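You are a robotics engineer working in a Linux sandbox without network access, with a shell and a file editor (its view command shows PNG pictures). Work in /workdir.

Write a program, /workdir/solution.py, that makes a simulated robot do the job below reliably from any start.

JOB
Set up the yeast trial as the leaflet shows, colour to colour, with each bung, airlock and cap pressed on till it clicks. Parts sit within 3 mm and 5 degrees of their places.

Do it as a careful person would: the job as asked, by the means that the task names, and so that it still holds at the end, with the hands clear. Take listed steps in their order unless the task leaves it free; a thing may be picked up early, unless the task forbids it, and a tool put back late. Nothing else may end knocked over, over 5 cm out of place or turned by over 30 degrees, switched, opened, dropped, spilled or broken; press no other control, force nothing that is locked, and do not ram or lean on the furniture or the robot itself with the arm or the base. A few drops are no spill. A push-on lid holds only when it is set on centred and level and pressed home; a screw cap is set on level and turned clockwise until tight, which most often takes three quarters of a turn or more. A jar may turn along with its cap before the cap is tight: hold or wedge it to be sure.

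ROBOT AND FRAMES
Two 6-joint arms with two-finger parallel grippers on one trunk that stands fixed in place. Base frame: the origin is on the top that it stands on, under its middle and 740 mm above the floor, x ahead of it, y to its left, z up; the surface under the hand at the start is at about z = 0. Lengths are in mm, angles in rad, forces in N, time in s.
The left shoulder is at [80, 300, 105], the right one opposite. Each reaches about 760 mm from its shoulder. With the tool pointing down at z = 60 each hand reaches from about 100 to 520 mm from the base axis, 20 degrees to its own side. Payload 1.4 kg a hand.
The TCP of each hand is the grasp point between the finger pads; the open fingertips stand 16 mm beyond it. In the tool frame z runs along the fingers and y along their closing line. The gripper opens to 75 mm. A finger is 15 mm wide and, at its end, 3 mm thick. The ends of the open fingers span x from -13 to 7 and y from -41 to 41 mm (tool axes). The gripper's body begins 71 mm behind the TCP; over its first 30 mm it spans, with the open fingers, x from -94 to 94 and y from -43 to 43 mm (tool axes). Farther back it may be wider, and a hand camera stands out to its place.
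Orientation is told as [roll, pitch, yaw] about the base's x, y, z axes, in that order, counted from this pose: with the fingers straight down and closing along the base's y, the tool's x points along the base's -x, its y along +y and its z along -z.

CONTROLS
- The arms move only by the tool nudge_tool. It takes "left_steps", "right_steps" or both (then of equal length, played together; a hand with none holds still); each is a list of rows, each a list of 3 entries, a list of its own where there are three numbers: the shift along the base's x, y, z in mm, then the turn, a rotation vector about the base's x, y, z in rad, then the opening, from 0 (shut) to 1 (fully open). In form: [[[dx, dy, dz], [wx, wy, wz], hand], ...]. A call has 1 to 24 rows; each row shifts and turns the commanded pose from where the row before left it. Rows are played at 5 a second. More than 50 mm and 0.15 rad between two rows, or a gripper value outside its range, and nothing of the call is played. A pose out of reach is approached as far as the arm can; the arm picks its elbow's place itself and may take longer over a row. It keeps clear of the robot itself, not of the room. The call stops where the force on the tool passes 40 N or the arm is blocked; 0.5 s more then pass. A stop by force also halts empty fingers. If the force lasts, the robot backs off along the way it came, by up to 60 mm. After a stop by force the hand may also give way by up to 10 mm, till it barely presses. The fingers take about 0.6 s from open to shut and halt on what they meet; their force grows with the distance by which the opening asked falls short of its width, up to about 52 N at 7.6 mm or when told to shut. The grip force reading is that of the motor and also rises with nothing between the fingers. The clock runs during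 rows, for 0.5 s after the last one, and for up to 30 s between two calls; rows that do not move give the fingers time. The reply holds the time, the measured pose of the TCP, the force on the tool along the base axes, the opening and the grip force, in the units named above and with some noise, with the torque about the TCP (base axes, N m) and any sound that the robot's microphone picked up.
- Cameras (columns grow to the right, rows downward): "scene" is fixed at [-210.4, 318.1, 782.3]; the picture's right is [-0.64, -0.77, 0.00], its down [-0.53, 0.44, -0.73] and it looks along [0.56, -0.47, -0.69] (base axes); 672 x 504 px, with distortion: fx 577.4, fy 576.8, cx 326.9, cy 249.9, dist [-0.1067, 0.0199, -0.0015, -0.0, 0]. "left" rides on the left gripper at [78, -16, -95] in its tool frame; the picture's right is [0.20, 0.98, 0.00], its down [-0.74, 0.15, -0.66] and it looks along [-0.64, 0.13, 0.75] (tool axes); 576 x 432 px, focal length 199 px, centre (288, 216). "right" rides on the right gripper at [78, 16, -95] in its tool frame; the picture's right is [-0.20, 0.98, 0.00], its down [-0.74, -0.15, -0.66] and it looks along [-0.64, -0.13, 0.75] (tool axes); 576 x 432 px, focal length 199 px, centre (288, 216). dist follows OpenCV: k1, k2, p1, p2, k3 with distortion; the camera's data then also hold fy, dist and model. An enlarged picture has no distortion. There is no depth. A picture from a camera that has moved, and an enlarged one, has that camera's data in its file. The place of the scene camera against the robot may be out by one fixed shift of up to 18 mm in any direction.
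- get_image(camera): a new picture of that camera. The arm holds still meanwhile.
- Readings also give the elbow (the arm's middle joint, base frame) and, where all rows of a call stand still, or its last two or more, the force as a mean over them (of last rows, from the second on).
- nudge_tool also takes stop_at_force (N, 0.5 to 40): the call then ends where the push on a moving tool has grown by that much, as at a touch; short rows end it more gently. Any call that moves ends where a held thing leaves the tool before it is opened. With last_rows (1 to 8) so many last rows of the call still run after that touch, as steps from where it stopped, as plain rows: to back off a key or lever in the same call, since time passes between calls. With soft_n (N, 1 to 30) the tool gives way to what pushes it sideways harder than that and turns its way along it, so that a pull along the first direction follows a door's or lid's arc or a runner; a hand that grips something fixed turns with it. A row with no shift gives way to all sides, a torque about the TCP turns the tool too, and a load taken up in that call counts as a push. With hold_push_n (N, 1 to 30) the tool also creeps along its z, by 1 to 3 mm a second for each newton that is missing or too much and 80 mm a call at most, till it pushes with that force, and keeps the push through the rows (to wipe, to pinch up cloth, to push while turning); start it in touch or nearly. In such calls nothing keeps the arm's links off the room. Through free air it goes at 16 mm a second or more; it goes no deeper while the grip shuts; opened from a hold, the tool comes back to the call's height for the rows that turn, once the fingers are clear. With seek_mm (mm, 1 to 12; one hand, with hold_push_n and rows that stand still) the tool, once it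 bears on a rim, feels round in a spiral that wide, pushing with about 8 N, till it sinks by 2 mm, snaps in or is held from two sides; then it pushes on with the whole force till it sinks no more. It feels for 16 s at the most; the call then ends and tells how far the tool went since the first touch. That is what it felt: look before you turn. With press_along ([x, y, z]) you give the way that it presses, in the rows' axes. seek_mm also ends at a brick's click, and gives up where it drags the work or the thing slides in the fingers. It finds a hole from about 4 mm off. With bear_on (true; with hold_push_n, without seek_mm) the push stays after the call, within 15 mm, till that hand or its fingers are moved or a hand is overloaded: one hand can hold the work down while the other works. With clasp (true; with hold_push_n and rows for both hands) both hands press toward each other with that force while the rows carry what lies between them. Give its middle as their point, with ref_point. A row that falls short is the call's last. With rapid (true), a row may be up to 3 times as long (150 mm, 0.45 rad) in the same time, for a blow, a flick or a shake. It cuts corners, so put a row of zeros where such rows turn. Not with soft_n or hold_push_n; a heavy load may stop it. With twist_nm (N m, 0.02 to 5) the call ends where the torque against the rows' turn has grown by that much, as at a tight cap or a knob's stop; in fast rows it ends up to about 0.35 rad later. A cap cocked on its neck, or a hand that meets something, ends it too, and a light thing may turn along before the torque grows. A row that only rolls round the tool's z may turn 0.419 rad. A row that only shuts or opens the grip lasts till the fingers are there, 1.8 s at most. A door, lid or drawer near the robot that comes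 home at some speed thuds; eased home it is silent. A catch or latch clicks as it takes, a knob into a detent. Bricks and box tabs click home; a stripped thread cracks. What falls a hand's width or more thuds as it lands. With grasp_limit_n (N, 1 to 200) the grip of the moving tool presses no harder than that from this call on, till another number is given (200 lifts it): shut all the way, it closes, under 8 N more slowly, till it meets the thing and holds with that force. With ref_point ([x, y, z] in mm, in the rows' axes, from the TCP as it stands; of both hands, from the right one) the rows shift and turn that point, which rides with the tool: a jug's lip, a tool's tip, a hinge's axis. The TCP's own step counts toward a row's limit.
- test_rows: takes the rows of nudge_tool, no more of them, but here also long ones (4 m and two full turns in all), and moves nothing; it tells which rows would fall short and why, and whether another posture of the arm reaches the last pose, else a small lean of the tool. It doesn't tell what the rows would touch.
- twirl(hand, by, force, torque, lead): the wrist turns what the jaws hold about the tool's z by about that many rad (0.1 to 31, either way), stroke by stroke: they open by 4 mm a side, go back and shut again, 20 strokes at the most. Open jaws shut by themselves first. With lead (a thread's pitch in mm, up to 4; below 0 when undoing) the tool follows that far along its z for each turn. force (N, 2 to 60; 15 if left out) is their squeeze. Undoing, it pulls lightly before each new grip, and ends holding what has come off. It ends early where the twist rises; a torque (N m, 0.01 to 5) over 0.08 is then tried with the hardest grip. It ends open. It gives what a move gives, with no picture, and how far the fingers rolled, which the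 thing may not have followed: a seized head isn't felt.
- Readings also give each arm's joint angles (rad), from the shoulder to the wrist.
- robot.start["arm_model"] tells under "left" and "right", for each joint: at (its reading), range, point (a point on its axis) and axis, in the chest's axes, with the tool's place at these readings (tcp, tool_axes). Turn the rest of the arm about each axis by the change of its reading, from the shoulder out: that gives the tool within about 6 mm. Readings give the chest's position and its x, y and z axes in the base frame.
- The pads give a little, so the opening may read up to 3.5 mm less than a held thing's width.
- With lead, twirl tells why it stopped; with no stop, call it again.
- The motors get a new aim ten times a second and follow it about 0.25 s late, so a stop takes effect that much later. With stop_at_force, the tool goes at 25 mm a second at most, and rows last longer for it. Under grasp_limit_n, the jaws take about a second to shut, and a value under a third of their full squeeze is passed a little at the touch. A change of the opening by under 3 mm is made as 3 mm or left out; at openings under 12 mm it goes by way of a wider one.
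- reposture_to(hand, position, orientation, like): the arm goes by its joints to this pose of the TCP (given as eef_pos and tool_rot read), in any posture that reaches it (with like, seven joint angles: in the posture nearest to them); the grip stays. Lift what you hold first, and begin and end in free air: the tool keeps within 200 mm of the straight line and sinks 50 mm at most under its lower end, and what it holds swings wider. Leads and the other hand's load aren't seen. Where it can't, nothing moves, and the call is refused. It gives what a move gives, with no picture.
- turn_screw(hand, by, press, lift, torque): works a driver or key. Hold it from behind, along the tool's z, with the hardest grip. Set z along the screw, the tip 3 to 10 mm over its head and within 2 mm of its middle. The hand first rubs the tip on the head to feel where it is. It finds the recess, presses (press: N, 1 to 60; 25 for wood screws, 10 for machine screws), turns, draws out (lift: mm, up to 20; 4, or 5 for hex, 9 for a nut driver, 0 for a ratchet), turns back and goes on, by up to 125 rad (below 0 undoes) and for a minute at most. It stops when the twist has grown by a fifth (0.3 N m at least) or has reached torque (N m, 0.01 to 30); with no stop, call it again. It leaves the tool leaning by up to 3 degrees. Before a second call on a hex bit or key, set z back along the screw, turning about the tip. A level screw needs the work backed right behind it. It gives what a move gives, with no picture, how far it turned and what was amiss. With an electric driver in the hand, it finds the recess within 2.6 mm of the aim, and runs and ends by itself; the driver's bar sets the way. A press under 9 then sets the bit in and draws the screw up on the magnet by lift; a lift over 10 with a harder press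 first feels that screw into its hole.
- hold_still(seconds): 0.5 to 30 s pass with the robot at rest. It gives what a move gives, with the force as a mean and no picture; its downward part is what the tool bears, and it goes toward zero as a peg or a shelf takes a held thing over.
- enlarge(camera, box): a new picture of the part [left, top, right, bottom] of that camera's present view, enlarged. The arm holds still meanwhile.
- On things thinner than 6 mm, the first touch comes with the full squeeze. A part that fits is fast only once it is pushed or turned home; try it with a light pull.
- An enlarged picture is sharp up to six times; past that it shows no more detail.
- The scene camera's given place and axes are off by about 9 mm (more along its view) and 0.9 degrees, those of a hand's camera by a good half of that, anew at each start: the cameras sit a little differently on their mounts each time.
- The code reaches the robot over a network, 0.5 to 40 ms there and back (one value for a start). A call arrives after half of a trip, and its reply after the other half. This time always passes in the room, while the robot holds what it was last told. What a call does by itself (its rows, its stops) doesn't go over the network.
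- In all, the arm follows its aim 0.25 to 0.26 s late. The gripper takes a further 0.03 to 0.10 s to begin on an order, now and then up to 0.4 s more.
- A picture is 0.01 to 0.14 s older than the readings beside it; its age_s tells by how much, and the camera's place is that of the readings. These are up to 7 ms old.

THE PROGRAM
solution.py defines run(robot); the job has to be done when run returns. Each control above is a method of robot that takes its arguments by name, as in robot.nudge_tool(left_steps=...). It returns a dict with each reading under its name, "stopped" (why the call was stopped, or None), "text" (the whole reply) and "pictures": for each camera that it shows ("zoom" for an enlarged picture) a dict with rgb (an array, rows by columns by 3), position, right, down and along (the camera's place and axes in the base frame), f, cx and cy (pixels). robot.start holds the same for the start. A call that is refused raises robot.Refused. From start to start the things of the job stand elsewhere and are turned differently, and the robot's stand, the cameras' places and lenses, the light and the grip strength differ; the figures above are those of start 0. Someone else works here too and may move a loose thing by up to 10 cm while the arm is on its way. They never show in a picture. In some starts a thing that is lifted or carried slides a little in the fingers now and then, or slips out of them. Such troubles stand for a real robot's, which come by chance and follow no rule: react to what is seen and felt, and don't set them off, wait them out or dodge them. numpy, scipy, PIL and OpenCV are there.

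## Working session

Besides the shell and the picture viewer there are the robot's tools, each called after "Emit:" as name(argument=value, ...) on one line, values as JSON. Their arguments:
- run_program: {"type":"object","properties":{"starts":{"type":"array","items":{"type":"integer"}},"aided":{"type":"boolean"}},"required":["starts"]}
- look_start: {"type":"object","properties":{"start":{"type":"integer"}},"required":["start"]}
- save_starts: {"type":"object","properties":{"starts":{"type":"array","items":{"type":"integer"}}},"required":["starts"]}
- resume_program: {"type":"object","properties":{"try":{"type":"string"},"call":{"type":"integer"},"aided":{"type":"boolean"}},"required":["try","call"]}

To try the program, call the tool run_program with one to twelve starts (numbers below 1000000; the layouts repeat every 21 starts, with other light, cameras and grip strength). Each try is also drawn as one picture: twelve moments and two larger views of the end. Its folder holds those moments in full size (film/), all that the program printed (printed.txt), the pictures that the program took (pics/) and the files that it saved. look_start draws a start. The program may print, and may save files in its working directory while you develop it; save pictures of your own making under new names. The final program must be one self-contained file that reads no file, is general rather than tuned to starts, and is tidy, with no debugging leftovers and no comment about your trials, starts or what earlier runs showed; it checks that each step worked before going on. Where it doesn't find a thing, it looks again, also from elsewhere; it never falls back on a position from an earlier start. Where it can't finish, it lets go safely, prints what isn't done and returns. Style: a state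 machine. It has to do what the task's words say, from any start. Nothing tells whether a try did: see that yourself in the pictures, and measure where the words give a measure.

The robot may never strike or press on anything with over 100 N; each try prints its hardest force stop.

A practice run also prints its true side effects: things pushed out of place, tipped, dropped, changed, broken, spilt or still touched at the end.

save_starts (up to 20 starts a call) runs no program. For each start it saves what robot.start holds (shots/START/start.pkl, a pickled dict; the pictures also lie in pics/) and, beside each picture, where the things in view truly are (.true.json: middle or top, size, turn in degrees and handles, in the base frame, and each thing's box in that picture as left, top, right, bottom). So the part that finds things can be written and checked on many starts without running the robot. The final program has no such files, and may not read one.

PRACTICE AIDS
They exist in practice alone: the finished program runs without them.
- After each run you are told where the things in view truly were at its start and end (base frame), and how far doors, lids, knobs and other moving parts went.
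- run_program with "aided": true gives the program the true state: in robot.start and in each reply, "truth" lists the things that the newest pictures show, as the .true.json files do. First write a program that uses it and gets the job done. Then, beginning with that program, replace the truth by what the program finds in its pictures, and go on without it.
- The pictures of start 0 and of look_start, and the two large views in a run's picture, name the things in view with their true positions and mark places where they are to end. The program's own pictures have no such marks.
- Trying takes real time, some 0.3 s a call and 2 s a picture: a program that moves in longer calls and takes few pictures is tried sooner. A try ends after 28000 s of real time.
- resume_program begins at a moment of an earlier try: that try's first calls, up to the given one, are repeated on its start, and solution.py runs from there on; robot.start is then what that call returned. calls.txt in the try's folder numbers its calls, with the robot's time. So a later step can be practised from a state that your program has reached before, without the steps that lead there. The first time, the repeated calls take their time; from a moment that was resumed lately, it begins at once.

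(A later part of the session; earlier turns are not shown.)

```bash
cd /workdir && cat m/h_robot.py m/c_things.py
```

```text
# ---------------------------------------------------------------- moving and looking

STROKE, STROKE_PACE = 16.0, 2.0  # the length of a fine move, and of each of its rows


class Rig:
    """The robot's controls in terms of the calibrated arms."""

    def __init__(self, robot):
        self.robot = robot
        self.arms = [Arm(name, robot.start) for name in ('left', 'right')]
        self.world = World(self.arms)
        self.snaps = 0

    def call(self, control, **arguments):
        """Uses one of the robot's controls, and listens for parts that snap home."""
        try:
            reply = getattr(self.robot, control)(**arguments)
        except self.robot.Refused as refusal:
            raise Trouble(f'a call was refused: {refusal}') from refusal
        self.snaps += any('snap' in line or 'click' in line
                          for line in reply['text'].splitlines() if line.startswith('heard'))
        return reply

    def play(self, arm, readings, rest=0, **options):
        """Commands these poses, one to a row. Tells whether every row was played."""
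        rows = []
        for reading in [*readings, *[readings[-1]] * rest]:
            step = difference(arm.aim, reading)
            parts = int(max(length(step[:3]) / 49, length(step[3:]) / 0.148)) + 1
            rows += [[(step[:3] / parts).tolist(), (step[3:] / parts).tolist(),
                      arm.opening / OPEN]] * parts
            arm.command(reading)
        for first in range(0, len(rows), 24):
            reply = self.call('nudge_tool', **{arm.name + '_steps': rows[first:first + 24]}, **options)
            for each in self.arms:
                each.update(reply)
            self.reply = reply  # DEV
            trace(self, arm, reply)  # DEV
            if reply['stopped'] or 'measured one' in reply['text']:
                log('STOP', reply['stopped'], [k for k in reply if k not in self.robot.start and 'mean' not in k and 'allow' not in k])  # DEV
                arm.aim, arm.heading = arm.reading, np.zeros(6)
                return False
        return True

    def sweep(self, arm, postures, pace=1.0):
        """Goes through the postures, easing into and out of each."""
        path = [arm.angles]
        for goal in postures:
            start = path[-1]
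            trail = arm.motor_pose(np.linspace(start, goal, 9))
            steps = difference(trail[:-1], trail[1:])
            size = 8 * max(length(steps[:, :3]).max() / 48, length(steps[:, 3:]).max() / 0.145)
            share = np.linspace(0, 1, int(1.3 * size / pace) + 3)[1:, None]
            path += list(start + (goal - start) * (share - 0.3 * np.sin(2 * np.pi * share) / (2 * np.pi)))
        if not self.play(arm, arm.motor_pose(np.array(path[1:])), rest=1):
            raise Trouble(f'the {arm.name} arm was stopped on its way')

    def travel(self, arm, goal):
        postures = self.world.route(arm, goal, max(arm.opening, arm.width))
        if postures is None:
            raise Trouble(f'the {arm.name} arm finds no free way')
        self.sweep(arm, postures, 0.7 if arm.held else 1.0)

    def follow(self, arm, postures, lag=None):
        """Goes through nearby postures. Tells whether nothing stopped the arm.

        The commands run ahead by lag, or else by as much as the joints are likely to trail.
        """
        if not leeway(postures).min() > -3 * DEG:
            raise Trouble(f'the {arm.name} arm cannot reach there')
        if lag is None:
            turning = np.abs(postures[-1] - arm.angles) > DRAG / 2
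            heading = np.sign(np.diff([arm.angles, *postures], axis=0))
            lag = arm.lag() + turning * DRAG * (heading - arm.heading)
        aims = postures + lag - yielding(postures, arm.push)
        return self.play(arm, arm.motor_pose(np.clip(aims, LOWER, UPPER)))

    def glide(self, arm, tool, step=10.0, **options):
        """Moves the tool straight to a true pose, by this many millimetres a row."""
        start = arm.tool()
        change = difference(start, tool)
        count = int(max(length(change[:3]) / step, length(change[3:]) / (0.008 * step))) + 1
        poses = np.array([moved(start, change * (k + 1) / count) for k in range(count)])
        return self.follow(arm, arm.solve(poses), **options)

    def creep(self, arm, step):
        """Goes on from the end of a stroke, at its pace."""
        return self.glide(arm, shift(step) @ arm.tool(), STROKE_PACE, lag=arm.lag())

    def stroke(self, arm, goal, way=UP, gain=1.0):
        """Backs off along a way, and brings the tool or its load to a true pose at a steady pace.

        Friction ends all such strokes alike, so each makes good what the one before it missed.
        """
        grasp = arm.grasp if arm.held else np.eye(4)
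        start = arm.tool() @ inverse(grasp)
        step = difference(start, goal)
        step[3:] *= length(step[3:]) > 1.2 * DEG
        back = np.r_[STROKE / 2, STROKE:-1:-STROKE_PACE]
        postures = arm.solve(np.array([shift(each * way) for each in back])
                             @ moved(start, gain * step) @ grasp)
        postures[:, 0] -= 4 * BACKLASH[0] * back / STROKE
        if not self.follow(arm, postures, arm.lag()):
            raise Trouble(f'the {arm.name} hand met something')

    def bear(self, arm, tools, push, lag):
        """Pushes down with this force while the tool goes through true poses, at any height."""
        tools = np.array(tools)
        tools[:, 2, 3] = arm.tool()[2, 3]
        arm.push = push
        return self.follow(arm, arm.solve(tools), lag)

    def settle(self, arm, tool, way=UP, within=1.5):
        """Brings the empty hand to a true pose."""
        if not self.glide(arm, tool, 5):
            raise Trouble(f'the {arm.name} hand met something')
        first = difference(arm.tool(), tool); tries = 0  # DEV
        for gain in (1, 1, 0.5):
            if length(difference(arm.tool(), tool)[:3]) > within:
                self.stroke(arm, tool, way, gain)
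                tries += 1  # DEV
        log('   settle', first[:3], first[3:] / DEG, tries, difference(arm.tool(), tool) / [1, 1, 1, DEG, DEG, DEG])  # DEV

    def set_fingers(self, arm, opening, **options):
        arm.opening = min(opening, OPEN)
        self.play(arm, [arm.aim], **options)

    def parked(self, arm):
        return np.abs(arm.angles - arm.rest).max() < 0.1

    def park(self, arm):
        if not self.parked(arm):
            self.travel(arm, arm.rest)

    def look(self, arm):
        picture = self.call('get_image', camera=arm.name)['pictures'][arm.name]
        return View(arm, picture, self.world.other(arm))

    def tour(self, arm, targets, count, distance):
        """Views of the targets from as many of this number of postures as the arm gets to."""
        views = []
        self.park(self.world.other(arm))
        for posture in self.world.viewpoints(arm, targets, count, distance):
            with suppress(Trouble):
                self.travel(arm, posture)
                views.append(self.look(arm))
        return views

    def zoom(self, arm, points):
        """An enlarged view of the points, or None where they lie outside the picture."""
        lens = View(arm, WIDE)
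        pixels = lens.project(points[lens.shows(points, past_hand=False)])[0]
        if len(pixels) < len(points) / 2:
            return None
        low, high = pixels.min(0), pixels.max(0)
        half = lens.size / 2 * np.clip(((high - low + 24) / lens.size).max() * 1.1, 1 / 6, 0.9)
        middle = np.clip((low + high) / 2, half, lens.size - half)
        box = np.r_[middle - half, middle + half].round().astype(int).tolist()
        picture = self.call('enlarge', camera=arm.name, box=box)['pictures']['zoom']
        return View(arm, picture, self.world.other(arm))


# ---------------------------------------------------------------- the things

COLOURS = ('red', 'yellow', 'blue')
KINDS = ('bottle', 'bung', 'airlock', 'cap')


def rings(*profile):
    """Points on circles (radius, height) about z."""
    around = np.linspace(0, 2 * np.pi, 48, endpoint=False)
    return np.vstack([np.c_[r * np.cos(around), r * np.sin(around), np.full(48, z)]
                      for r, z in profile])


def block(long, wide, high):
    return np.array(list(itertools.product((-long / 2, long / 2), (-wide / 2, wide / 2), (0, high))))


@dataclass
class Shape:
    """A kind of thing, in its own frame: z is up when it is in its place, from its lowest point."""
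    solids: list            # (bottom, top, half length, half width, radius)
    coloured: list          # convex pieces that show its colour
    middle: float           # the height of the middle of these
    profile: tuple = ()     # lines of (radius, height) along which a round part shows edges
    within: tuple = ()      # more such lines, which show through its clear wall
    width: float = 0.0      # between the pads
    grips: tuple = ()       # (height on the axis, x and z of that point in the tool's frame)
    squeeze: float = 0.0    # the force to hold it with
    soft: bool = False      # whether it gives between the fingers
    sinks: float = 0.0      # how far it goes into or over its seat
    catch: float = 0.0      # how far short of that it may rest before it is pressed
    force: float = 0.0      # the hardest push, and the squeeze, with which it is pressed
    twist: float = 0.0      # how far it is twisted in its seat if it does not snap

    @property
    def height(self):
        return max(solid[1] for solid in self.solids)


def drums(*stack):
    return [(bottom, top, 0, 0, radius) for bottom, top, radius in stack]


SHAPES = {
    'bottle': Shape(
        drums((0, 96, 28), (96, 102, 25.5), (102, 107, 21), (107, 128, 17.4)),
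        [rings((28.2, 42), (28.2, 78.4))], 60,
        ([(28.2, 42), (28.2, 78.2)], [(17.4, 107), (17.4, 128), (14, 128)]),
        ([(27.9, 82.1)], [(13.3, 107)], [(13.3, 127.1)]),
        width=35, grips=((119, -1, 7),), squeeze=50, sinks=32),
    'bung': Shape(
        drums((0, 14, 13), (14, 28, 19)),
        [rings((19, 14), (19, 28)), rings((11.5, 0), (13, 14))], 18,
        ([(11.2, 0)], [(19, 14), (19, 28), (6.7, 28), (4.8, 26.4)]),
        width=38, grips=((22, 0, 10), (19, 0, 12)), squeeze=9, soft=True,
        sinks=14, catch=6, force=27, twist=75 * DEG),
    'airlock': Shape(
        drums((0, 23, 4.6), (23, 29, 12.5), (29, 88, 17)),
        [rings((10, 23), (17, 29), (17, 88))], 56,
        ([(3.4, 0), (4.6, 2.7), (4.6, 23), (12, 23), (17, 29), (17, 88), (15.4, 88)],),
        ([(10.5, 35), (10.4, 71.6)],),
        width=34, grips=((58, -1, 6), (76, -1, 8), (38, -1, 8)), squeeze=40,
        sinks=24, catch=3, force=24),
    'cap': Shape(
        drums((0, 16, 20.4)),
        [rings((20.4, 0), (20.4, 14.8), (19.2, 16))], 8,
        ([(20.4, 0), (20.4, 14.8), (19.2, 16)],),
        width=41, grips=((10, 1, 12), (6, 1, 12)), squeeze=8, soft=True,
        sinks=11, catch=3, force=15),
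    'rack': Shape([(0, 40, 145, 45, 0), (0, 6, 170, 14, 0)], [block(290, 90, 40)], 20),
    'stand': Shape([(0, 28, 85, 25, 0)], [block(170, 50, 28)], 14),
    'leaflet': Shape([(-170, 0, 153, 225, 0)], [], 0),
}
LEAFLET_LEAN = 30 * DEG
WELL_PITCH, WELL_RADIUS, WELL_FLOOR = 95.0, 30.0, 8.0


@dataclass(eq=False)
class Thing:
    kind: str
    colour: str
    pose: np.ndarray
    home: bool = False

    def __str__(self):
        return f'{self.colour} {self.kind}'

    @property
    def shape(self):
        return SHAPES[self.kind]

    @property
    def middle(self):
        return self.pose[:3, 3] + self.shape.middle * self.pose[:3, 2]

    def at(self, pose):
        return Thing(self.kind, self.colour, pose)

    def solids(self, padding=0.0):
        return [solid(self.pose @ shift(0, 0, (bottom + top) / 2),
                      (x, y, (top - bottom) / 2), radius, padding)
                for bottom, top, x, y, radius in self.shape.solids]

    def balls(self):
        """Balls (x, y, z, r) along the skin of a round part, in its own frame."""
        return np.vstack([np.c_[rings((radius - 3, z))[::4], np.full(12, 3.0)]
                          for bottom, top, _, _, radius in self.shape.solids
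                          for z in np.linspace(bottom + 3, top - 3, int(top - bottom + 22) // 16)])


def solid(pose, half, radius=0.0, padding=0.0):
    """A box with rounded upright edges, as one row of numbers; a drum is such a box too."""
    return np.r_[pose[:3, 3], pose[:3, :3].ravel(), half, radius, padding]


def gaps(centres, radii, solids):
    """For each set of balls, the narrowest gap to the solids; wide gaps are only bounded."""
    solids = np.array(solids)
    points, radii = centres.reshape(-1, 3), np.broadcast_to(radii, centres.shape[:-1]).ravel()
    sizes = length(solids[:, 12:15] + solids[:, 15:16] * (0.71, 0.71, 0)) + solids[:, 16]
    table = cdist(points, solids[:, :3]) - sizes - radii[:, None]
    i, k = np.nonzero(table < 30)
    near = solids[k]
    local = np.einsum('ni,nij->nj', points[i] - near[:, :3], near[:, 3:12].reshape(-1, 3, 3))
    x, y, z = (np.abs(local) - near[:, 12:15]).T
    across = (np.hypot(np.maximum(x, 0), np.maximum(y, 0)) + np.minimum(np.maximum(x, y), 0)
              - near[:, 15])
    table[i, k] = (np.hypot(np.maximum(across, 0), np.maximum(z, 0))
                   + np.minimum(np.maximum(across, z), 0) - near[:, 16] - radii[i])
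    return table.reshape(len(centres), -1).min(1)


def rod(start, end, radius, padding):
    start, end = np.array(start, float), np.array(end, float)
    return solid(shift((start + end) / 2) @ upended(unit(end - start)),
                 (0, 0, length(end - start) / 2), radius, padding)


TRUNK = [rod((-5, 0, 0), (-5, 0, 110), 55, 8), rod((-10, 0, 90), (-170, 0, 550), 30, 15),
         rod((-125, 0, 560), (-125, 0, 800), 110, 15),
         *(rod((60, y, 0), (60, y, 130), 48, 4) for y in (300, -300)),
         *(solid(shift(60, y, 0), (38, 100, 5), 0, 3) for y in (300, -300))]
```

```bash
cd /workdir && cat m/a_head.py m/b_arm.py m/g_plan.py
```

```text
"""Set up the yeast trial: bottles into the rack, then bungs, airlocks and dust caps.

The hand cameras survey the table and calibrate both arms. A state machine then takes the
parts one at a time: it plans a grasp, looks, grips, looks again, sets the part on its seat,
presses it home and checks the result.
"""
import itertools
from collections import Counter
from contextlib import suppress
from dataclasses import dataclass, replace
from enum import Enum, auto

import cv2
import numpy as np
from scipy import sparse
from scipy.ndimage import gaussian_filter1d, grey_opening, maximum_filter1d
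from scipy.sparse.csgraph import connected_components, dijkstra
from scipy.spatial.distance import cdist
from scipy.spatial.transform import Rotation

DEG = np.pi / 180
UP = np.array([0.0, 0.0, 1.0])


class Trouble(Exception):
    """A step did not go as it should."""


# ---------------------------------------------------------------- rigid motions

def shift(*xyz):
    pose = np.eye(4)
    pose[:3, 3] = np.ravel(xyz)
    return pose


def turn(axis, angle):
    """Turns about axis 0, 1 or 2, for one angle or an array of them."""
    angle = np.asarray(angle, float)
    pose = np.tile(np.eye(4), angle.shape + (1, 1))
    i, j = (axis + 1) % 3, (axis + 2) % 3
    pose[..., i, i] = pose[..., j, j] = np.cos(angle)
    pose[..., j, i], pose[..., i, j] = np.sin(angle), -np.sin(angle)
    return pose


def motion(step):
    """The pose of a shift step[:3] and a rotation vector step[3:]."""
    pose = shift(step[:3])
    pose[:3, :3] = Rotation.from_rotvec(step[3:]).as_matrix()
    return pose


def moved(pose, step):
    """The pose shifted, and turned about its own origin, along the base's axes."""
    result = motion(step)
    result[:3, :3] = result[:3, :3] @ pose[:3, :3]
    result[:3, 3] += pose[:3, 3]
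    return result


def difference(start, end):
    """The step that moved() needs to get from start to end."""
    rotation = end[..., :3, :3] @ np.swapaxes(start[..., :3, :3], -1, -2)
    return np.concatenate([end[..., :3, 3] - start[..., :3, 3],
                           Rotation.from_matrix(rotation).as_rotvec()], -1)


def apply(pose, points):
    return points @ np.swapaxes(pose[..., :3, :3], -1, -2) + pose[..., None, :3, 3]


def inverse(pose):
    return np.linalg.inv(pose)


def length(vectors):
    return np.linalg.norm(vectors, axis=-1)


def unit(vectors):
    return vectors / np.maximum(length(vectors), 1e-9)[..., None]


def upended(axis):
    """A rotation that takes z to the given direction."""
    return turn(2, np.arctan2(axis[1], axis[0])) @ turn(1, np.arccos(np.clip(axis[2], -1, 1)))


def lean(pose):
    """The angle between a pose's z and the vertical."""
    return np.arccos(np.clip(pose[..., 2, 2], -1, 1))



def respun(pose, like):
    """The pose turned about its own z, till it is as near as it can be to another."""
    m = pose[:3, :3].T @ like[:3, :3]
    return pose @ turn(2, np.arctan2(m[1, 0] - m[0, 1], m[0, 0] + m[1, 1]))

# ---------------------------------------------------------------- the arms

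LOWER = np.array([-2.58, -1.536, -1.25, -1.536, -1.536, -2.059])
UPPER = np.array([2.58, 2.059, 1.4835, 1.536, 1.536, 2.059])
JOINT_AXES = (2, 1, 1, 1, 2, 0)
JOINT_PLACES = [shift(p) for p in
                ((0, 0, 0), (20, 0, 0), (0, 0, 264), (245, 0, 60), (74, 0, 0), (0, 0, 0))]
FLANGE = shift(166.25, 0, -44) @ turn(1, np.pi / 2)
FINGERS_DOWN = turn(1, np.pi)
MASSES = ((1, 1.5, (0, 0, 132)), (2, 1.0, (122, 0, 30)), (3, 0.45, (74, 0, 0)),
          (4, 0.4, (20, 0, 0)), (5, 0.78, (74, 0, -12)))
JOINT_STIFFNESS = np.array([400, 350, 500, 13.5, 13.5, 13.5])  # N m / rad
DRAG = np.array([0.14, 0.22, 0.2, 0.65, 0.6, 0.6]) * DEG  # how far each joint trails its command
BACKLASH = DRAG * (1, 0, 0, 0, 0, 0)  # the part of this that the readings do not show
OPEN = 75.0

# How a real arm differs from its readings: usual value and spread of each parameter.
OFFSETS, STAND, MOUNT, SOFTNESS, PLAY = (slice(0, 6), slice(6, 12), slice(12, 18),
                                         slice(18, 24), 24)
FLAW_USUAL = np.r_[np.array([0, 0, -0.6, 1.3, 0, 0]) * DEG, 5, 1.5, -4, -0.15 * DEG, -1.2 * DEG, 0,
                   np.zeros(6), np.array([0, 0.045, 0.11, 0.15, 0.7, 0.7]) * DEG, 0.25 * DEG]
FLAW_SPREAD = np.r_[np.array([0.7, 0.8, 0.8, 2.5, 2, 3]) * DEG, 7, 4, 2, 0.3 * DEG, 0.5 * DEG, 1e-5,
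                    6, 6, 6, np.full(3, 0.5 * DEG),
                    np.array([1e-3, 0.02, 0.05, 0.15, 0.3, 0.3]) * DEG, 0.1 * DEG]


def chain(angles):
    """The frames of the six links and of the tool, in the frame of the arm's foot."""
    frames, frame = [], np.eye(4)
    for joint, (axis, place) in enumerate(zip(JOINT_AXES, JOINT_PLACES)):
        frame = frame @ place @ turn(axis, angles[..., joint])
        frames.append(frame)
    return np.stack(frames + [frame @ FLANGE], -3)


def unchain(tool):
    """The joint angles for tool poses in the frame of the arm's foot; NaN out of reach."""
    wrist = tool @ inverse(FLANGE)
    x, y, z = (wrist[..., k, 3] for k in range(3))
    swing = np.arctan2(y, x)
    m = turn(2, -swing) @ wrist
    pitch = np.arctan2(-m[..., 2, 0], m[..., 0, 0])
    out, up = np.hypot(x, y) - 20 - 74 * np.cos(pitch), z + 74 * np.sin(pitch)
    upper, fore, span = 264.0, np.hypot(245, 60), np.hypot(out, up)
    with np.errstate(invalid='ignore'):
        rise = np.arctan2(up, out) + np.arccos((upper**2 + span**2 - fore**2) / (2 * upper * span))
    shoulder = np.pi / 2 - rise
    elbow = (np.arctan2(60, 245) - shoulder
             - np.arctan2(up - upper * np.sin(rise), out - upper * np.cos(rise)))
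    return np.stack([swing, shoulder, elbow, pitch - shoulder - elbow,
                     np.arcsin(np.clip(m[..., 1, 0], -1, 1)),
                     np.arctan2(-m[..., 1, 2], m[..., 1, 1])], -1)


def joint_torques(frames, point, force):
    """The torques (N m) that a force at a point puts on the six joints."""
    axes = np.stack([frames[..., j, :3, axis] for j, axis in enumerate(JOINT_AXES)], -2)
    levers = point[..., None, :] - frames[..., :6, :3, 3]
    return (axes * np.cross(levers, force)).sum(-1) / 1000


def load_torques(angles, push, gravity=9.81):
    """The torques of the arm's weight, and of what the tool meets as it pushes down."""
    frames = chain(angles)
    forces = [(link, -gravity * mass, centre) for link, mass, centre in MASSES] + [(6, push, (0, 0, 0))]
    return sum(joint_torques(frames, (frames[..., link, :, :] @ np.r_[centre, 1])[..., :3], force * UP)
               * (np.arange(6) <= link) for link, force, centre in forces if force)


def yielding(angles, push):
    """How far the motors give way as the tool pushes down with this force."""
    return load_torques(angles, push, 0) / JOINT_STIFFNESS


def leeway(angles):
    """How far the nearest joint is from its stop; negative out of reach."""
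    return np.nan_to_num(np.minimum(angles - LOWER, UPPER - angles).min(-1), nan=-1.0)


def row_of_balls(start, end, radius, count):
    return [(*p, radius) for p in np.linspace(start, end, count)]


def finger_balls():
    """Balls (x, y, z, r) that fill one finger whose pad lies in the plane y = 0."""
    balls = []
    for z in (14.5, 9, 3, -4, -12, -21, -31, -42, -55):
        back = np.interp(z, (-50, -43, -30, -7, 16), (-95, -68, -48, -25, -5))
        r = np.interp(z, (-52, -30, -10, 16), (24, 14, 7, 3)) / 2
        count = int((7 - back) / (6 + r)) + 2
        balls += row_of_balls((back + r, r, z), (7 - r, r, z), r, count)
    edges = row_of_balls((3, 8, -22), (3, 25, -56), 5, 4) + row_of_balls((3, 4, -22), (3, 4, -56), 4, 4)
    return np.array(balls + edges)


FINGER = finger_balls()
PALM = np.array([ball for y in (-33, -11, 11, 33)
                 for ball in row_of_balls((-86, y, -75), (-4, y, -75), 13, 5)]
                + row_of_balls((-44, 0, -100), (-44, 0, -180), 31, 4) + [(-83, 0, -96, 18)])
LINKS = {1: np.array(row_of_balls((0, 0, 115), (0, 0, 215), 42, 3)),
         2: np.array(row_of_balls((0, 0, 5), (55, 0, 55), 54, 2)
                     + row_of_balls((100, 0, 60), (210, 0, 60), 33, 4) + [(245, 0, 60, 42)]),
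         3: np.array([(10, 0, 45, 34), (45, 0, 65, 34), (74, 0, 55, 35), (74, 0, 85, 35)])}


class Arm:
    """One arm: its calibrated model and what is known of its present state."""

    def __init__(self, name, start):
        self.name, self.side = name, 1 if name == 'left' else -1
        self.foot = shift(60, 300 * self.side, 105)
        self.rest = np.array([1.1 * self.side, -0.3, -0.25, 1.0, 0.0, 0.0])
        self.flaws = FLAW_USUAL.copy()
        self.level = np.eye(4)
        self.white = np.ones(3)
        self.held = self.grasp = None
        self.push = 0.0             # the force with which it is told to push down
        self.heading = np.zeros(6)  # from -1 to 1: which way the command strains at each joint
        self.update(start)
        self.aim, self.opening = self.reading, OPEN
        self.mount = inverse(self.reading) @ camera_pose(start['pictures'][name])

    def update(self, reply):
        roll, pitch, yaw = reply[self.name + '_tool_rot']
        self.reading = (shift(reply[self.name + '_eef_pos']) @ turn(2, yaw) @ turn(1, pitch)
                        @ turn(0, roll) @ FINGERS_DOWN)
        self.angles = self.motor_angles(self.reading) - BACKLASH * self.heading
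        self.width = reply[self.name + '_grip_width']
        self.force = np.array(reply.get(self.name + '_mean force', reply[self.name + '_ft_force']))
        if self.held:
            self.held.pose = self.tool() @ inverse(self.grasp)

    def motor_angles(self, reading):
        return unchain(inverse(self.foot) @ reading)

    def motor_pose(self, angles):
        return self.foot @ chain(angles)[..., 6, :, :]

    def stand(self, flaws):
        return self.level @ self.foot @ motion(flaws[STAND])

    def sag(self, angles, flaws):
        torques = load_torques(angles, self.push)
        sag = flaws[OFFSETS] + flaws[SOFTNESS] * torques
        sag[..., 1] += flaws[PLAY] * np.tanh(torques[..., 1] / 0.4)
        return sag

    def frames(self, angles, flaws=None):
        """The true frames of the links and the tool at these motor angles."""
        flaws = self.flaws if flaws is None else flaws
        return self.stand(flaws) @ chain(angles + self.sag(angles, flaws))

    def tool(self, angles=None):
        return self.frames(self.angles if angles is None else angles)[..., 6, :, :]

    def camera(self, angles, flaws=None):
        flaws = self.flaws if flaws is None else flaws
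        return self.frames(angles, flaws)[..., 6, :, :] @ self.mount @ motion(flaws[MOUNT])

    def solve(self, tool):
        """The motor angles that bring the tool to these true poses."""
        true = unchain(inverse(self.stand(self.flaws)) @ tool)
        return true - self.sag(true - self.sag(true, self.flaws), self.flaws)

    def lag(self):
        """How far the joints trail their commands."""
        return np.nan_to_num(self.motor_angles(self.aim) - self.angles)

    def command(self, reading):
        change = np.nan_to_num(self.motor_angles(reading) - self.motor_angles(self.aim))
        self.aim, self.heading = reading, np.clip(self.heading + change / DRAG, -1, 1)

    def hand_balls(self, opening):
        fingers = [(FINGER + (0, opening / 2, 0, 0)) * (1, side, 1, 1) for side in (1, -1)]
        camera = row_of_balls((0, 0, -120), (64, -14 * self.side, -118), 14, 4)
        return np.vstack([*fingers, PALM, camera, (84, -16 * self.side, -110, 22)])

    def balls(self, angles, opening):
        """Centres and radii of balls that fill the arm, from the shoulder to the hand."""
        frames = self.frames(angles)
        groups = {**LINKS, 6: self.hand_balls(opening)}
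        centres = [apply(frames[..., link, :, :], group[:, :3]) for link, group in groups.items()]
        return np.concatenate(centres, -2), np.vstack(list(groups.values()))[:, 3]


def camera_pose(picture):
    pose = shift(picture['position'])
    axes = np.array([picture[key] for key in ('right', 'down', 'along')]).T
    pose[:3, :3] = Rotation.from_matrix(axes).as_matrix()
    return pose


# ---------------------------------------------------------------- free space

CEILING = 282.0  # nothing on the table is taller
STAND_OFF = 50.0  # the length of the straight way to and from a grasp
JOINT_LEVERS = np.array([500, 450, 350, 220, 170, 110.0])


class World:
    """What is known of the table, and the ways that are free for the arms."""

    def __init__(self, arms):
        self.arms = arms
        self.things, self.wells = {}, None
        self.doubt = CEILING  # below this height there may be things that are not known
        self.random = np.random.default_rng(1)

    def other(self, arm):
        return self.arms[arm is self.arms[0]]

    def parts(self):
        return [thing for thing in self.things.values() if thing.kind in KINDS]

    def missing(self):
        """The kinds and colours of the parts whose place is not known."""
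        return [(kind, colour) for kind in KINDS for colour in COLOURS
                if f'{colour} {kind}' not in self.things]

    def missing_height(self):
        return max((SHAPES[kind].height for kind, _ in self.missing()), default=0)

    def obstacles(self, arm, leave_out=(), parked=False):
        other = self.other(arm)
        centres, radii = other.balls(other.rest if parked else other.angles, OPEN)
        solids = TRUNK + [solid(shift(centre), (0, 0, radius), radius, 25)
                          for k, (centre, radius) in enumerate(zip(centres, radii))
                          if radius > 15 or k % 9 == 0]
        for thing in self.things.values():
            if thing not in leave_out and thing is not arm.held:
                solids += thing.solids(6 if thing.kind == 'leaflet' else 0)
        return solids

    def clearance(self, arm, angles, opening, solids, load=None):
        """The narrowest gap round the arm and its load (a part and its grasp), per posture."""
        result = np.full(len(angles), -99.0)
        valid = np.nonzero(leeway(angles) > 0)[0]
        for some in np.array_split(valid, len(valid) // 200 + 1) if len(valid) else ():
            centres, radii = arm.balls(angles[some], opening)
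            if load:
                part, grasp = load
                balls = part.balls()
                poses = arm.tool(angles[some]) @ inverse(grasp)
                centres = np.concatenate([centres, apply(poses, balls[:, :3])], 1)
                radii = np.r_[radii, balls[:, 3]]
            height = centres[..., 2] - radii
            height -= self.doubt * (length(centres[..., :2] - arm.foot[:2, 3]) + radii > 170)
            height *= np.where(radii < 4, 3, 1)  # fingertips may come closer to the table
            own = length(centres[:, 10:, None] - centres[:, None, :4]) - radii[10:, None] - 60
            result[some] = np.min([gaps(centres, radii, solids), height.min(1), own.min((1, 2)),
                                   centres[..., 0].min(1) + 160], 0)
            if load and part.kind == 'bottle':
                result[some[lean(poses) > max(20 * DEG, lean(part.pose) + 5 * DEG)]] = -99.0
        return result

    def way_out(self, arm, tool, opening, solids, load=None):
        """The best direction for a straight move away from a pose of the tool, and the room in it."""
        ways = unit(np.array([UP - 0.8 * tool[:3, 2], UP, 0.3 * UP - tool[:3, 2]]))
        steps = np.linspace(0.2, 1, 5) * STAND_OFF
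        postures = arm.solve(np.array([shift(way * step) @ tool for way in ways for step in steps]))
        room = np.minimum(self.clearance(arm, postures, opening, solids, load),
                          60 * leeway(postures) - 1).reshape(3, -1).clip(-6, 6)
        best = (room.min(1) + room.mean(1) / 10).argmax()
        return ways[best], room[best].min()

    def route(self, arm, goal, opening):
        """Postures that lead freely from the arm's present one to the goal, or None."""
        solids, load = self.obstacles(arm), arm.held and (arm.held, arm.grasp)
        ends = np.clip([arm.angles, goal], LOWER + 1e-3, UPPER - 1e-3)
        room = self.clearance(arm, ends, opening, solids, load)

        def margin(postures):
            away = cdist(postures * JOINT_LEVERS, ends * JOINT_LEVERS)
            return np.minimum(14, (np.minimum(room, 8) - 1.5 + 0.08 * away).min(1))

        def free(postures):
            return self.clearance(arm, postures, opening, solids, load) > margin(postures)

        def passable(a, b):
            return free(np.linspace(a, b, int(length((b - a) * JOINT_LEVERS) / 12) + 3)).all()

        if passable(*ends):
            return [goal]
        for count in (500, 2500):
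            blend = np.clip(self.random.uniform(-0.3, 1.3, (count, 1)), 0, 1)
            scatter = self.random.normal(size=(count, 6)) * self.random.uniform(0.05, 0.5, (count, 1))
            nodes = ends[0] + blend * (ends[1] - ends[0]) + scatter
            nodes[::2, 3] -= scatter[::2, 1:4].sum(1)
            nodes = np.vstack([ends, nodes[(leeway(nodes) > 0.05) & free(nodes)][:count // 5]])
            costs, checked = cdist(nodes * JOINT_LEVERS, nodes * JOINT_LEVERS) + 40, set()
            for _ in range(count // 3):
                total, before = dijkstra(costs, indices=1, return_predecessors=True)
                if np.isinf(total[0]):
                    break
                path = [0]
                while path[-1] != 1:
                    path.append(before[path[-1]])
                for a, b in set(itertools.pairwise(path)) - checked:
                    if not passable(nodes[a], nodes[b]):
                        costs[a, b] = costs[b, a] = 0
                        break
                    checked.add((a, b))
                else:
                    return list(nodes[path[1:]])
        return None

    def viewpoints(self, arm, targets, count, distance=300.0):
        """Unlike postures that together give the best sight of the targets, in a handy order."""
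        low, high = (-1.7, -0.7, -1.1, -1.3, -1.3, -1.9), (1.7, 1.5, 1.2, 1.4, 1.3, 1.9)
        angles = self.random.uniform(low, high, (8000, 6))
        tools = arm.tool(angles)
        angles = angles[(tools[:, 2, 3] > max(110, self.doubt)) & (tools[:, 2, 2] < 0.1)
                        & (np.abs(tools[:, 1, 3]) < 640)]
        room = self.clearance(arm, angles, OPEN, self.obstacles(arm))
        angles = angles[room > (14 if self.doubt == CEILING else 35)]
        lens, cameras = View(arm, WIDE), arm.camera(angles)
        seen = lens.shows(apply(lens.pose @ inverse(cameras), targets), 25)
        sight = cameras[:, None, :3, 3] - targets
        worth = (seen * np.minimum(1, distance / length(sight)) ** 2
                 * np.clip(1.5 * unit(sight)[..., 2], 0, 1))
        need, novelty, chosen = np.ones(len(targets)), np.ones(len(angles)), []
        for _ in range(count):
            best = np.argmax(worth @ need * novelty)
            chosen.append(angles[best])
            need *= 1 - 0.75 * np.sqrt(worth[best])
            novelty *= 1 - 0.9 * np.exp(-(length((angles - angles[best])[:, 1:]) / 0.9) ** 2)
            novelty[best] = 0
        tour = [arm.angles]
        while chosen:
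            tour.append(chosen.pop(np.argmin(length((chosen - tour[-1]) * JOINT_LEVERS))))
        return tour[1:]
```

```bash
cd /workdir && cat m/j_grasp.py m/i_survey.py m/f_find.py
```

```text
# ---------------------------------------------------------------- choosing grasps

TILTS = np.arange(-180, 180, 10) * DEG
SPINS = turn(2, np.arange(0, 360, 10) * DEG)
HOVER = 8.0                        # how far over its seat a part is first lined up
WIDE_GAP, NARROW_GAP = 22.0, 14.0  # how much wider than a part the fingers take and leave it
DETOUR_COST = 6.0                  # of putting a part down on the way, to take it anew


def grasps(arm, part):
    """The poses of the tool, in a part's frame, in which the hand can hold it, and their costs."""
    choices = list(itertools.product(enumerate(part.shape.grips), TILTS))
    poses = np.array([shift(0, 0, height) @ turn(1, np.pi - tilt) @ shift(-x, 0, -z)
                      for (_, (height, x, z)), tilt in choices])
    hand = arm.hand_balls(part.shape.width + 2)
    fits = gaps(apply(poses, hand[:, :3]), hand[:, 3], part.at(np.eye(4)).solids()) > 0
    return poses[fits], np.array([0.6 * rank for (rank, _), _ in choices])[fits]


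@dataclass
class Stance:
    """A pose of the tool at a part, and the direction in which the open hand leaves it."""
    cost: float
    arm: Arm
    tool: np.ndarray
    way: np.ndarray


class Stances:
    """The ways in which an arm can 'take', 'leave' or 'seat' a part in one pose."""

    def __init__(self, world, arm, part, pose, role, poses, costs=None):
        costs = np.zeros(len(poses)) if costs is None else costs
        self.world, self.arm, self.role = world, arm, role
        self.part, self.pose, self.grasps = part, pose, poses
        self.opening = part.shape.width + (WIDE_GAP if role == 'take' else NARROW_GAP)
        self.solids = world.obstacles(arm, [part], parked=True)
        self.tools = pose @ SPINS @ poses[:, None]
        angles, slant = arm.solve(self.tools), np.abs(self.tools[..., 2, 1])
        valid = (leeway(angles) > 0.04) & (slant < 0.3) & np.isfinite(costs)[:, None]
        angles = angles[valid]
        room = world.clearance(arm, angles, self.opening, self.solids)
        push = max(3, part.shape.force * (role == 'seat'))
        self.costs, self.ways = np.full(valid.shape, np.inf), {}
        self.costs[valid] = (np.where(room > 3, 10 / np.clip(room, 3, 25), np.inf)
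                             + 0.2 / leeway(angles) + 10 * slant[valid]
                             + length(yielding(angles, push) * (6, 6, 6, 6, 12, 12)))
        self.costs += costs[:, None]

    def free(self):
        """Costs that rule out, for another pose, the grasps that are of no use in this one."""
        return np.where(np.isfinite(self.costs.min(1)), 0, np.inf)

    def best(self, index):
        """The cheapest stance with one grasp that can also be reached and left, or None."""
        while np.isfinite(self.costs[index].min()):
            key = (index, self.costs[index].argmin())
            if key not in self.ways:
                self.ways[key] = self.way(self.tools[key], self.grasps[index])
            if self.ways[key] is not None:
                return Stance(self.costs[key], self.arm, self.tools[key], self.ways[key])
            self.costs[key] = np.inf
        return None

    def cheapest(self):
        """The cheapest stance with any of the grasps, or None."""
        return cheapest(map(self.best, range(len(self.grasps))))

    def way(self, tool, grasp):
        """The direction in which the hand comes and goes, or None where it has no room."""
        world, arm, part = self.world, self.arm, self.part
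        if self.role == 'seat':
            rise = np.linspace(0, part.shape.sinks + HOVER + STROKE, 5)
            postures = arm.solve(np.array([shift(each * UP) @ tool for each in rise]))
            if (leeway(postures).min() < 0.03
                    or world.clearance(arm, postures, self.opening, self.solids).min() < 3):
                return None
        elif world.way_out(arm, tool, part.shape.width, self.solids, (part, grasp))[1] < 2:
            return None
        way, room = world.way_out(arm, tool, self.opening, self.solids + part.at(self.pose).solids())
        return way if room > 2 else None


@dataclass
class Move:
    """A plan to take a part with one arm and to bring it to its seat or to a resting place."""
    cost: float
    part: Thing
    take: Stance
    goal: np.ndarray
    role: str


def pair_up(take, leave):
    """The cheapest move that has the same grasp in both poses, or None."""
    while True:
        totals = take.costs.min(1) + leave.costs.min(1)
        index = totals.argmin()
        if np.isinf(totals[index]):
            return None
        start, end = take.best(index), leave.best(index)
        if start and end and start.cost + end.cost <= totals[index]:
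            return Move(totals[index], take.part, start, leave.pose, leave.role)


def cheapest(choices):
    return min(filter(None, choices), key=lambda choice: choice.cost, default=None)


def resting_places(world, part, lying):
    """Poses of a part, upright or lying, on roomy spots of the table between the arms."""
    solids = TRUNK + [each for thing in world.things.values() if thing is not part
                      for each in thing.solids()]
    spots = np.array(list(itertools.product(range(160, 461, 30), range(-330, 331, 30), [0.0])))
    room = gaps(spots[:, None] + 15 * UP, 0, solids)
    worth = np.minimum(room, 100) - 0.15 * length(spots - (320, 0, 0)) - 999 * (room < 58)
    for _ in range(8):
        spot = spots[worth.argmax()]
        if worth.max() < -500:
            return
        worth[length(spots - spot) < 110] = -999
        for yaw in range(0, 360, 30) if lying else (0,):
            pose = (shift(spot) @ turn(2, yaw * DEG) @ turn(1, lying * np.pi / 2)
                    @ shift(0, 0, -part.shape.height / 2))
            yield shift(0, 0, -resting_height(part.shape, pose)) @ pose


def plan_refit(world, part, seat):
    """A move that takes hold of a part that is on its seat but not home."""
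    stance = cheapest(Stances(world, arm, part, part.pose, 'seat', *grasps(arm, part)).cheapest()
                      for arm in world.arms)
    return stance and Move(0.0, part, stance, seat, 'refit')


def plan_move(world, part, seat):
    """The next move for a part: straight to its seat, or first to where it can be taken better."""
    choices = {arm: grasps(arm, part) for arm in world.arms}

    def stances(arm, pose, role, costs):
        return Stances(world, arm, part, pose, role, choices[arm][0], costs)

    takes = [stances(arm, part.pose, 'take', costs) for arm, (_, costs) in choices.items()]
    seats = [] if seat is None else [stances(arm, seat, 'seat', 0 * costs)
                                     for arm, (_, costs) in choices.items()]
    direct = cheapest(map(pair_up, takes, seats))
    if direct and direct.cost < 2 * DETOUR_COST:
        return direct
    detours, first_legs = [], []
    lying = part.kind == 'airlock' or (part.kind != 'bottle' and lean(part.pose) > 135 * DEG)
    for pose in resting_places(world, part, lying):
        first = cheapest(pair_up(take, stances(take.arm, pose, 'leave', take.free())) for take in takes)
        second = first and cheapest(pair_up(stances(end.arm, pose, 'take', end.free()), end)
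                                    for end in seats)
        first_legs.append(first)
        if second:
            detours.append(replace(first, cost=DETOUR_COST + first.cost / 2 + second.cost))
        if len(detours) == (8 if lying else 2):
            break
    return cheapest([direct, *detours]) or cheapest(first_legs)

# ---------------------------------------------------------------- the survey

class Survey:
    """Calibrates the arms and fills the world with what stands on the table."""

    def __init__(self, rig):
        self.rig, self.arms, self.world = rig, rig.arms, rig.world
        self.views = []

    def run(self):
        """Looks from above the tallest thing till all is found, then closer."""
        for arm in self.arms:
            self.rig.sweep(arm, [np.r_[arm.angles[0], arm.rest[1:]]])
        table = table_grid(50).reshape(-1, 3)
        for count in (12, 7, 7):
            self.tour(table[table[:, 1] < 500], count, 300)
            if len(self.world.things) == 3 + len(KINDS) * len(COLOURS):
                break
        for _ in range(3):
            if not {'cork rack', 'white leaflet'} <= set(self.world.things):
                raise Trouble('the rack or the leaflet is not to be seen')
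            self.world.doubt = self.world.missing_height()
            labels = apply(self.world.things['cork rack'].pose, block(2 * WELL_PITCH, 90, 20)[1::2])
            self.tour(np.array([*(part.middle for part in self.world.parts()), *labels]), 10, 200)
            if self.world.wells:
                return
        raise Trouble("the rack's labels cannot be read")

    def tour(self, targets, count, distance):
        """Each arm looks at the targets on its side from several postures."""
        for arm in sorted(self.arms, key=lambda arm: self.rig.parked(arm)):
            own = targets[(length(targets - arm.foot[:3, 3]) < REACH)
                          & (targets[:, 1] * arm.side > -260)]
            self.views += self.rig.tour(arm, own, count, distance)
        self.find(self.calibrate())

    def calibrate(self):
        for arm in self.arms:
            own = [view for view in self.views if view.arm is arm]
            arm.white = table_white(own)
            arm.mount = moved(arm.mount, np.median(
                [difference(arm.mount, inverse(view.reading) @ view.reported) for view in own], 0))
        for view in self.views:
            view.place()
        return calibrate(self.arms, self.views)

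    def find(self, points):
        """Finds the things anew, after a calibration."""
        leaflet, rack = find_leaflet(points), find_block('rack', 'cork', self.views)
        stand = rack and find_block('stand', 'wood', self.views, [rack])
        found = [thing for thing in (leaflet, rack, stand) if thing]
        for colour in COLOURS:
            found += find_parts(self.views, colour, KINDS, found)
        self.world.things = {str(thing): thing for thing in found}
        self.level(found)
        self.world.wells = rack and find_wells(rack, self.views)

    def level(self, things):
        """Makes the plane that the things stand on z = 0."""
        standing = [thing for thing in things if thing.kind not in ('leaflet', 'airlock')
                    and lean(thing.pose) < 2 * DEG]
        feet = np.array([fit(thing, best_views(thing, self.views, 8), ON_TABLE * (1, 1, 5, 1, 1, 1))
                         [0][:3, 3] for thing in standing]).reshape(-1, 3)
        terms, weights = np.c_[feet[:, 1], -feet[:, 0], np.ones(len(feet))], np.ones(len(feet))
        for _ in range(10):
            plane = np.linalg.solve(terms.T * weights @ terms + np.diag([1e4, 1e4, 0.01]),
                                    terms.T * weights @ -feet[:, 2])
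            weights = 1 / (1 + (terms @ plane + feet[:, 2]) ** 2)
        log('level', plane * [57, 57, 1], (terms @ plane + feet[:, 2]).round(1))  # DEV
        correction = motion([0, 0, plane[2], plane[0], plane[1], 0])
        for arm in self.arms:
            arm.level = correction @ arm.level
        for view in self.views:
            view.place()
        for thing in things:
            thing.pose = shift(apply(correction, thing.pose[:3, 3])[0] - thing.pose[:3, 3]) @ thing.pose


# ---------------------------------------------------------------- finding things

ON_TABLE = np.array([30, 30, 2, 0, 0, 0.5])
ANYHOW = np.array([30, 30, 30, 0.5, 0.5, 0.5])
SEARCH = (16, 12, 8, 5, 3, 1.5, 1)
REACH = 800.0


def table_grid(step):
    x, y = np.meshgrid(np.arange(-80, 860, step), np.arange(-800, 600, step))
    return np.stack([x, y, 0 * x], -1).astype(float)


def in_reach(points):
    return np.hypot(points[..., 0] - 60, np.abs(points[..., 1]) - 300) < REACH


def find_leaflet(points):
    """The leaflet, as the leaning plane that holds the most features."""
    points = points[in_reach(points) & (points[:, 2] > 15) & (points[:, 2] < CEILING)]
    best = (0, None, None)
    for yaw in np.arange(-120, 120, 0.5) * DEG:
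        face = turn(2, yaw) @ turn(1, LEAFLET_LEAN - np.pi / 2)
        local = points @ face[:3, :3]
        alike = np.abs(local[:, 2] - local[:, 2:]) < 3
        if alike.size and alike.sum(1).max() > best[0]:
            best = (alike.sum(1).max(), face, local[alike[alike.sum(1).argmax()]])
    count, face, local = best
    if count < 15:
        return None
    local = local[np.abs(local[:, 1] - np.median(local[:, 1])) < 420]
    low, high = np.sort(local[:, 1])[[1, -2]]
    depth = np.median(local[:, 2])
    centre = ((CEILING / 2 - 9 - face[2, 2] * depth) / face[2, 0], (low + high) / 2, depth)
    log('leaflet', count, round(high - low))  # DEV
    return Thing('leaflet', 'white', face @ shift(centre))


def best_views(thing, views, count):
    """The views in which most of a thing's colour shows where the thing is thought to be."""
    worth = np.zeros(len(views))
    for k, view in enumerate(views):
        if view.shows(thing.middle[None], past_hand=False)[0]:
            points, normals = outline(thing, thing.pose, view)
            pixels, depth = view.project(points)
            if len(points):
                inside = pixels - normals * 5 * view.focal / depth.mean()
                coloured = view.shows(points) * sample(view.tinted(thing.colour), inside[None])[0]
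                worth[k] = coloured.mean() ** 2 * cv2.contourArea(pixels.astype(np.float32)) ** 0.4
    return [views[k] for k in np.argsort(-worth)[:count] if worth[k] > 0.08 * worth.max()]


def find_block(kind, tint, views, taken=()):
    """The rack or the stand, as the place where the views agree that its top face lies."""
    _, high, long, wide, _ = SHAPES[kind].solids[0]
    grid = table_grid(5) + high * UP
    votes, voters = np.zeros((2,) + grid.shape[:2])
    for view in views:
        seen = view.shows(grid.reshape(-1, 3)).reshape(votes.shape) & in_reach(grid)
        votes += seen * sample(view.tinted(tint), view.project(grid)[0])
        voters += seen
    agreed = (votes / (voters + 0.5)) ** 2
    for thing in taken:
        local = np.abs(apply(inverse(thing.pose), grid))
        agreed[(local[..., :2] < np.add(thing.shape.solids[0][2:4], 8)).all(-1)] = 0
    best, around = (0.0, None), np.indices((81, 81))[::-1].transpose(1, 2, 0) * 5.0 - 200
    for yaw in np.arange(0, 180, 3) * DEG:
        beyond = (np.abs(around @ turn(2, yaw)[:2, :2]) - (long, wide)).max(-1)
        score = cv2.filter2D(agreed, -1, ((beyond < 0) * 2.0 - (beyond < 15)) / (beyond < 0).sum())
        if score.max() > best[0]:
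            best = (score.max(), shift(*grid.reshape(-1, 3)[score.argmax(), :2], 0) @ turn(2, yaw))
    if best[0] < 0.12:
        return None
    thing = Thing(kind, tint, best[1])
    thing.pose, score = fit(thing, best_views(thing, views, 10), ON_TABLE, SEARCH[2:])
    log(kind, round(best[0], 2), round(score, 2))  # DEV
    return thing


def find_wells(rack, views):
    """The pose of a bottle in each well, in the rack's frame, by the colour of the label in front of the well."""
    places = (-WELL_PITCH, 0, WELL_PITCH)
    votes = np.zeros((3, 3))
    for (k, place), side, view in itertools.product(enumerate(places), (-1, 1), views):
        face = side * rack.shape.solids[0][3]
        label = apply(rack.pose, np.array([(place + x, face, 21) for x in (-14, -7, 0, 7, 14)]))
        if side * unit(view.eye - label[2]) @ rack.pose[:3, 1] > 0.25 and view.shows(label).all():
            pixels = view.project(label)[0][None]
            votes[k] += [sample(view.tinted(colour), pixels).mean() for colour in COLOURS]
    order = max(itertools.permutations(range(3)), key=lambda order: votes[range(3), order].sum())
    log('labels', votes.round(1).tolist())  # DEV
    if np.sort(votes[range(3), order])[1] < 0.9:
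        return None
    return {COLOURS[colour]: shift(place, 0, WELL_FLOOR) for place, colour in zip(places, order)}


def coloured_spots(views, colour):
    """Places where blobs of a colour, of about the size of a part, meet in several views."""
    blobs = []
    for k, view in enumerate(views):
        mask = cv2.morphologyEx(view.tinted(colour), cv2.MORPH_CLOSE, np.ones((3, 3)))
        _, _, stats, centres = cv2.connectedComponentsWithStats(mask)
        for area, ray in zip(stats[1:, 4], view.rays(centres[1:] + 0.5)):
            if area > 20 and ray[2] < 0.1:
                span = np.sqrt(area * (ray @ view.pose[:3, 2]) ** 3) / view.focal
                blobs.append((k, span, *view.eye, *ray))
    if len(blobs) < 2:
        return []
    source, spans, eyes, rays = np.split(np.array(blobs), [1, 2, 5], axis=1)
    pairs = np.argwhere((source < source.T) & (rays @ rays.T < np.cos(6 * DEG)))
    if not len(pairs):
        return []
    points = triangulate(np.arange(pairs.size) // 2, eyes[pairs.ravel()], rays[pairs.ravel()])
    points = points[in_reach(points) & (points[:, 2] > -12) & (points[:, 2] < 240)]
    depth = points @ rays.T - (eyes * rays).sum(1)
    miss = np.sqrt(np.maximum(cdist(points, eyes) ** 2 - depth**2, 0))
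    size = depth * spans.T
    support = np.maximum(1 - (miss / 14) ** 2, 0) * (size > 19) * (size < 62)
    spots = []
    while len(points) and len(spots) < 14 and support.sum(1).max() > 1.2:
        best = support.sum(1).argmax()
        spots.append(points[best])
        support[:, support[best] > 0] = 0
        support[length(points - points[best]) < 28] = 0
    return spots


def resting_height(shape, pose):
    """How high the lowest point of a round part lies."""
    return min(pose[2, 3] + z * pose[2, 2] - solid[4] * np.sin(lean(pose))
               for solid in shape.solids for z in solid[:2])


def guesses(kind, spot, usual):
    """Poses in which a part may be at a spot, each with how far it may be off."""
    shape = SHAPES[kind]
    leans = (90 * (kind == 'airlock'),) if usual else (0, 45, 90, 135, 180)
    for angle in leans:
        for yaw in range(0, 360, 30) if angle % 180 else (0,):
            pose = shift(spot) @ turn(2, yaw * DEG) @ turn(1, angle * DEG) @ shift(0, 0, -shape.middle)
            height = resting_height(shape, pose)
            if usual and abs(height) < 12 + 0.3 * shape.height:
                yield shift(0, 0, -height) @ pose, ON_TABLE
            elif not usual and height > -18:
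                yield pose, ANYHOW


def stem_contrast(pose, views):
    """How much the place of an airlock's white stem stands out from what is beside it."""
    total = 0.0
    for view in views:
        stem = apply(pose, np.linspace((0, 0, 4), (0, 0, 17), 6))
        aside = 8 * unit(np.cross(pose[:3, 2], view.eye - stem[0]))
        probes = np.array([stem + aside * k for k in (-1, -0.25, 0.25, 1)])
        if view.shows(probes.reshape(-1, 3)).all():
            grey = sample(view.rgb, view.project(probes)[0]).min(-1).mean(1)
            total += np.clip((grey[1:3].max() - grey[[0, 3]].mean()) / (grey.mean() + 10), -0.1, 0.25)
    return total / max(len(views), 1)


def identify(kind, colour, spot, views, usual):
    """The best fit of a kind of part at a spot: its score and the part."""
    tried, near = [], None
    for pose, spread in guesses(kind, spot, usual):
        part = Thing(kind, colour, pose)
        near = best_views(part, views, 4) if near is None else near
        part.pose, score = fit(part, near, spread, SEARCH[:5])
        tried.append((score, len(tried), part, spread))
    fits = [(0.0, None)]
    for _, _, part, spread in sorted(tried, reverse=True)[:2]:
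        near = best_views(part, views, 5)
        for flip in (0, np.pi) if kind == 'airlock' else (0,):
            middle = shift(0, 0, part.shape.middle)
            pose, score = fit(part, near, spread, pose=part.pose @ middle @ turn(1, flip) @ inverse(middle))
            score += stem_contrast(pose, near) if kind == 'airlock' else 0
            fits.append((score * (len(near) > 1), Thing(kind, colour, pose)))
    return max(fits, key=lambda each: each[0])


def find_parts(views, colour, kinds, known):
    """Those parts of these kinds and this colour that the views show, apart from known things."""
    spots, found = coloured_spots(views, colour), []
    for usual in (True, False):
        solids = TRUNK + [each for thing in [*known, *found] for each in thing.solids()
                          if thing.colour == colour or thing.kind not in KINDS]
        free = [spot for spot in spots if gaps(spot[None, None], 0, solids)[0] > 7]
        fits = [identify(kind, colour, spot, views, usual) for spot in free
                for kind in set(kinds) - {part.kind for part in found}]
        log(colour, usual, [(part.kind, *part.middle.round().tolist(), round(float(score), 2)) for score, part in fits if score > 0.4])  # DEV
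        for score, part in sorted(fits, key=lambda each: -each[0]):
            if score > 0.55 and all(part.kind != rival.kind and length(part.middle - rival.middle) > 28
                                    for rival in found):
                found.append(part)
    return found
```

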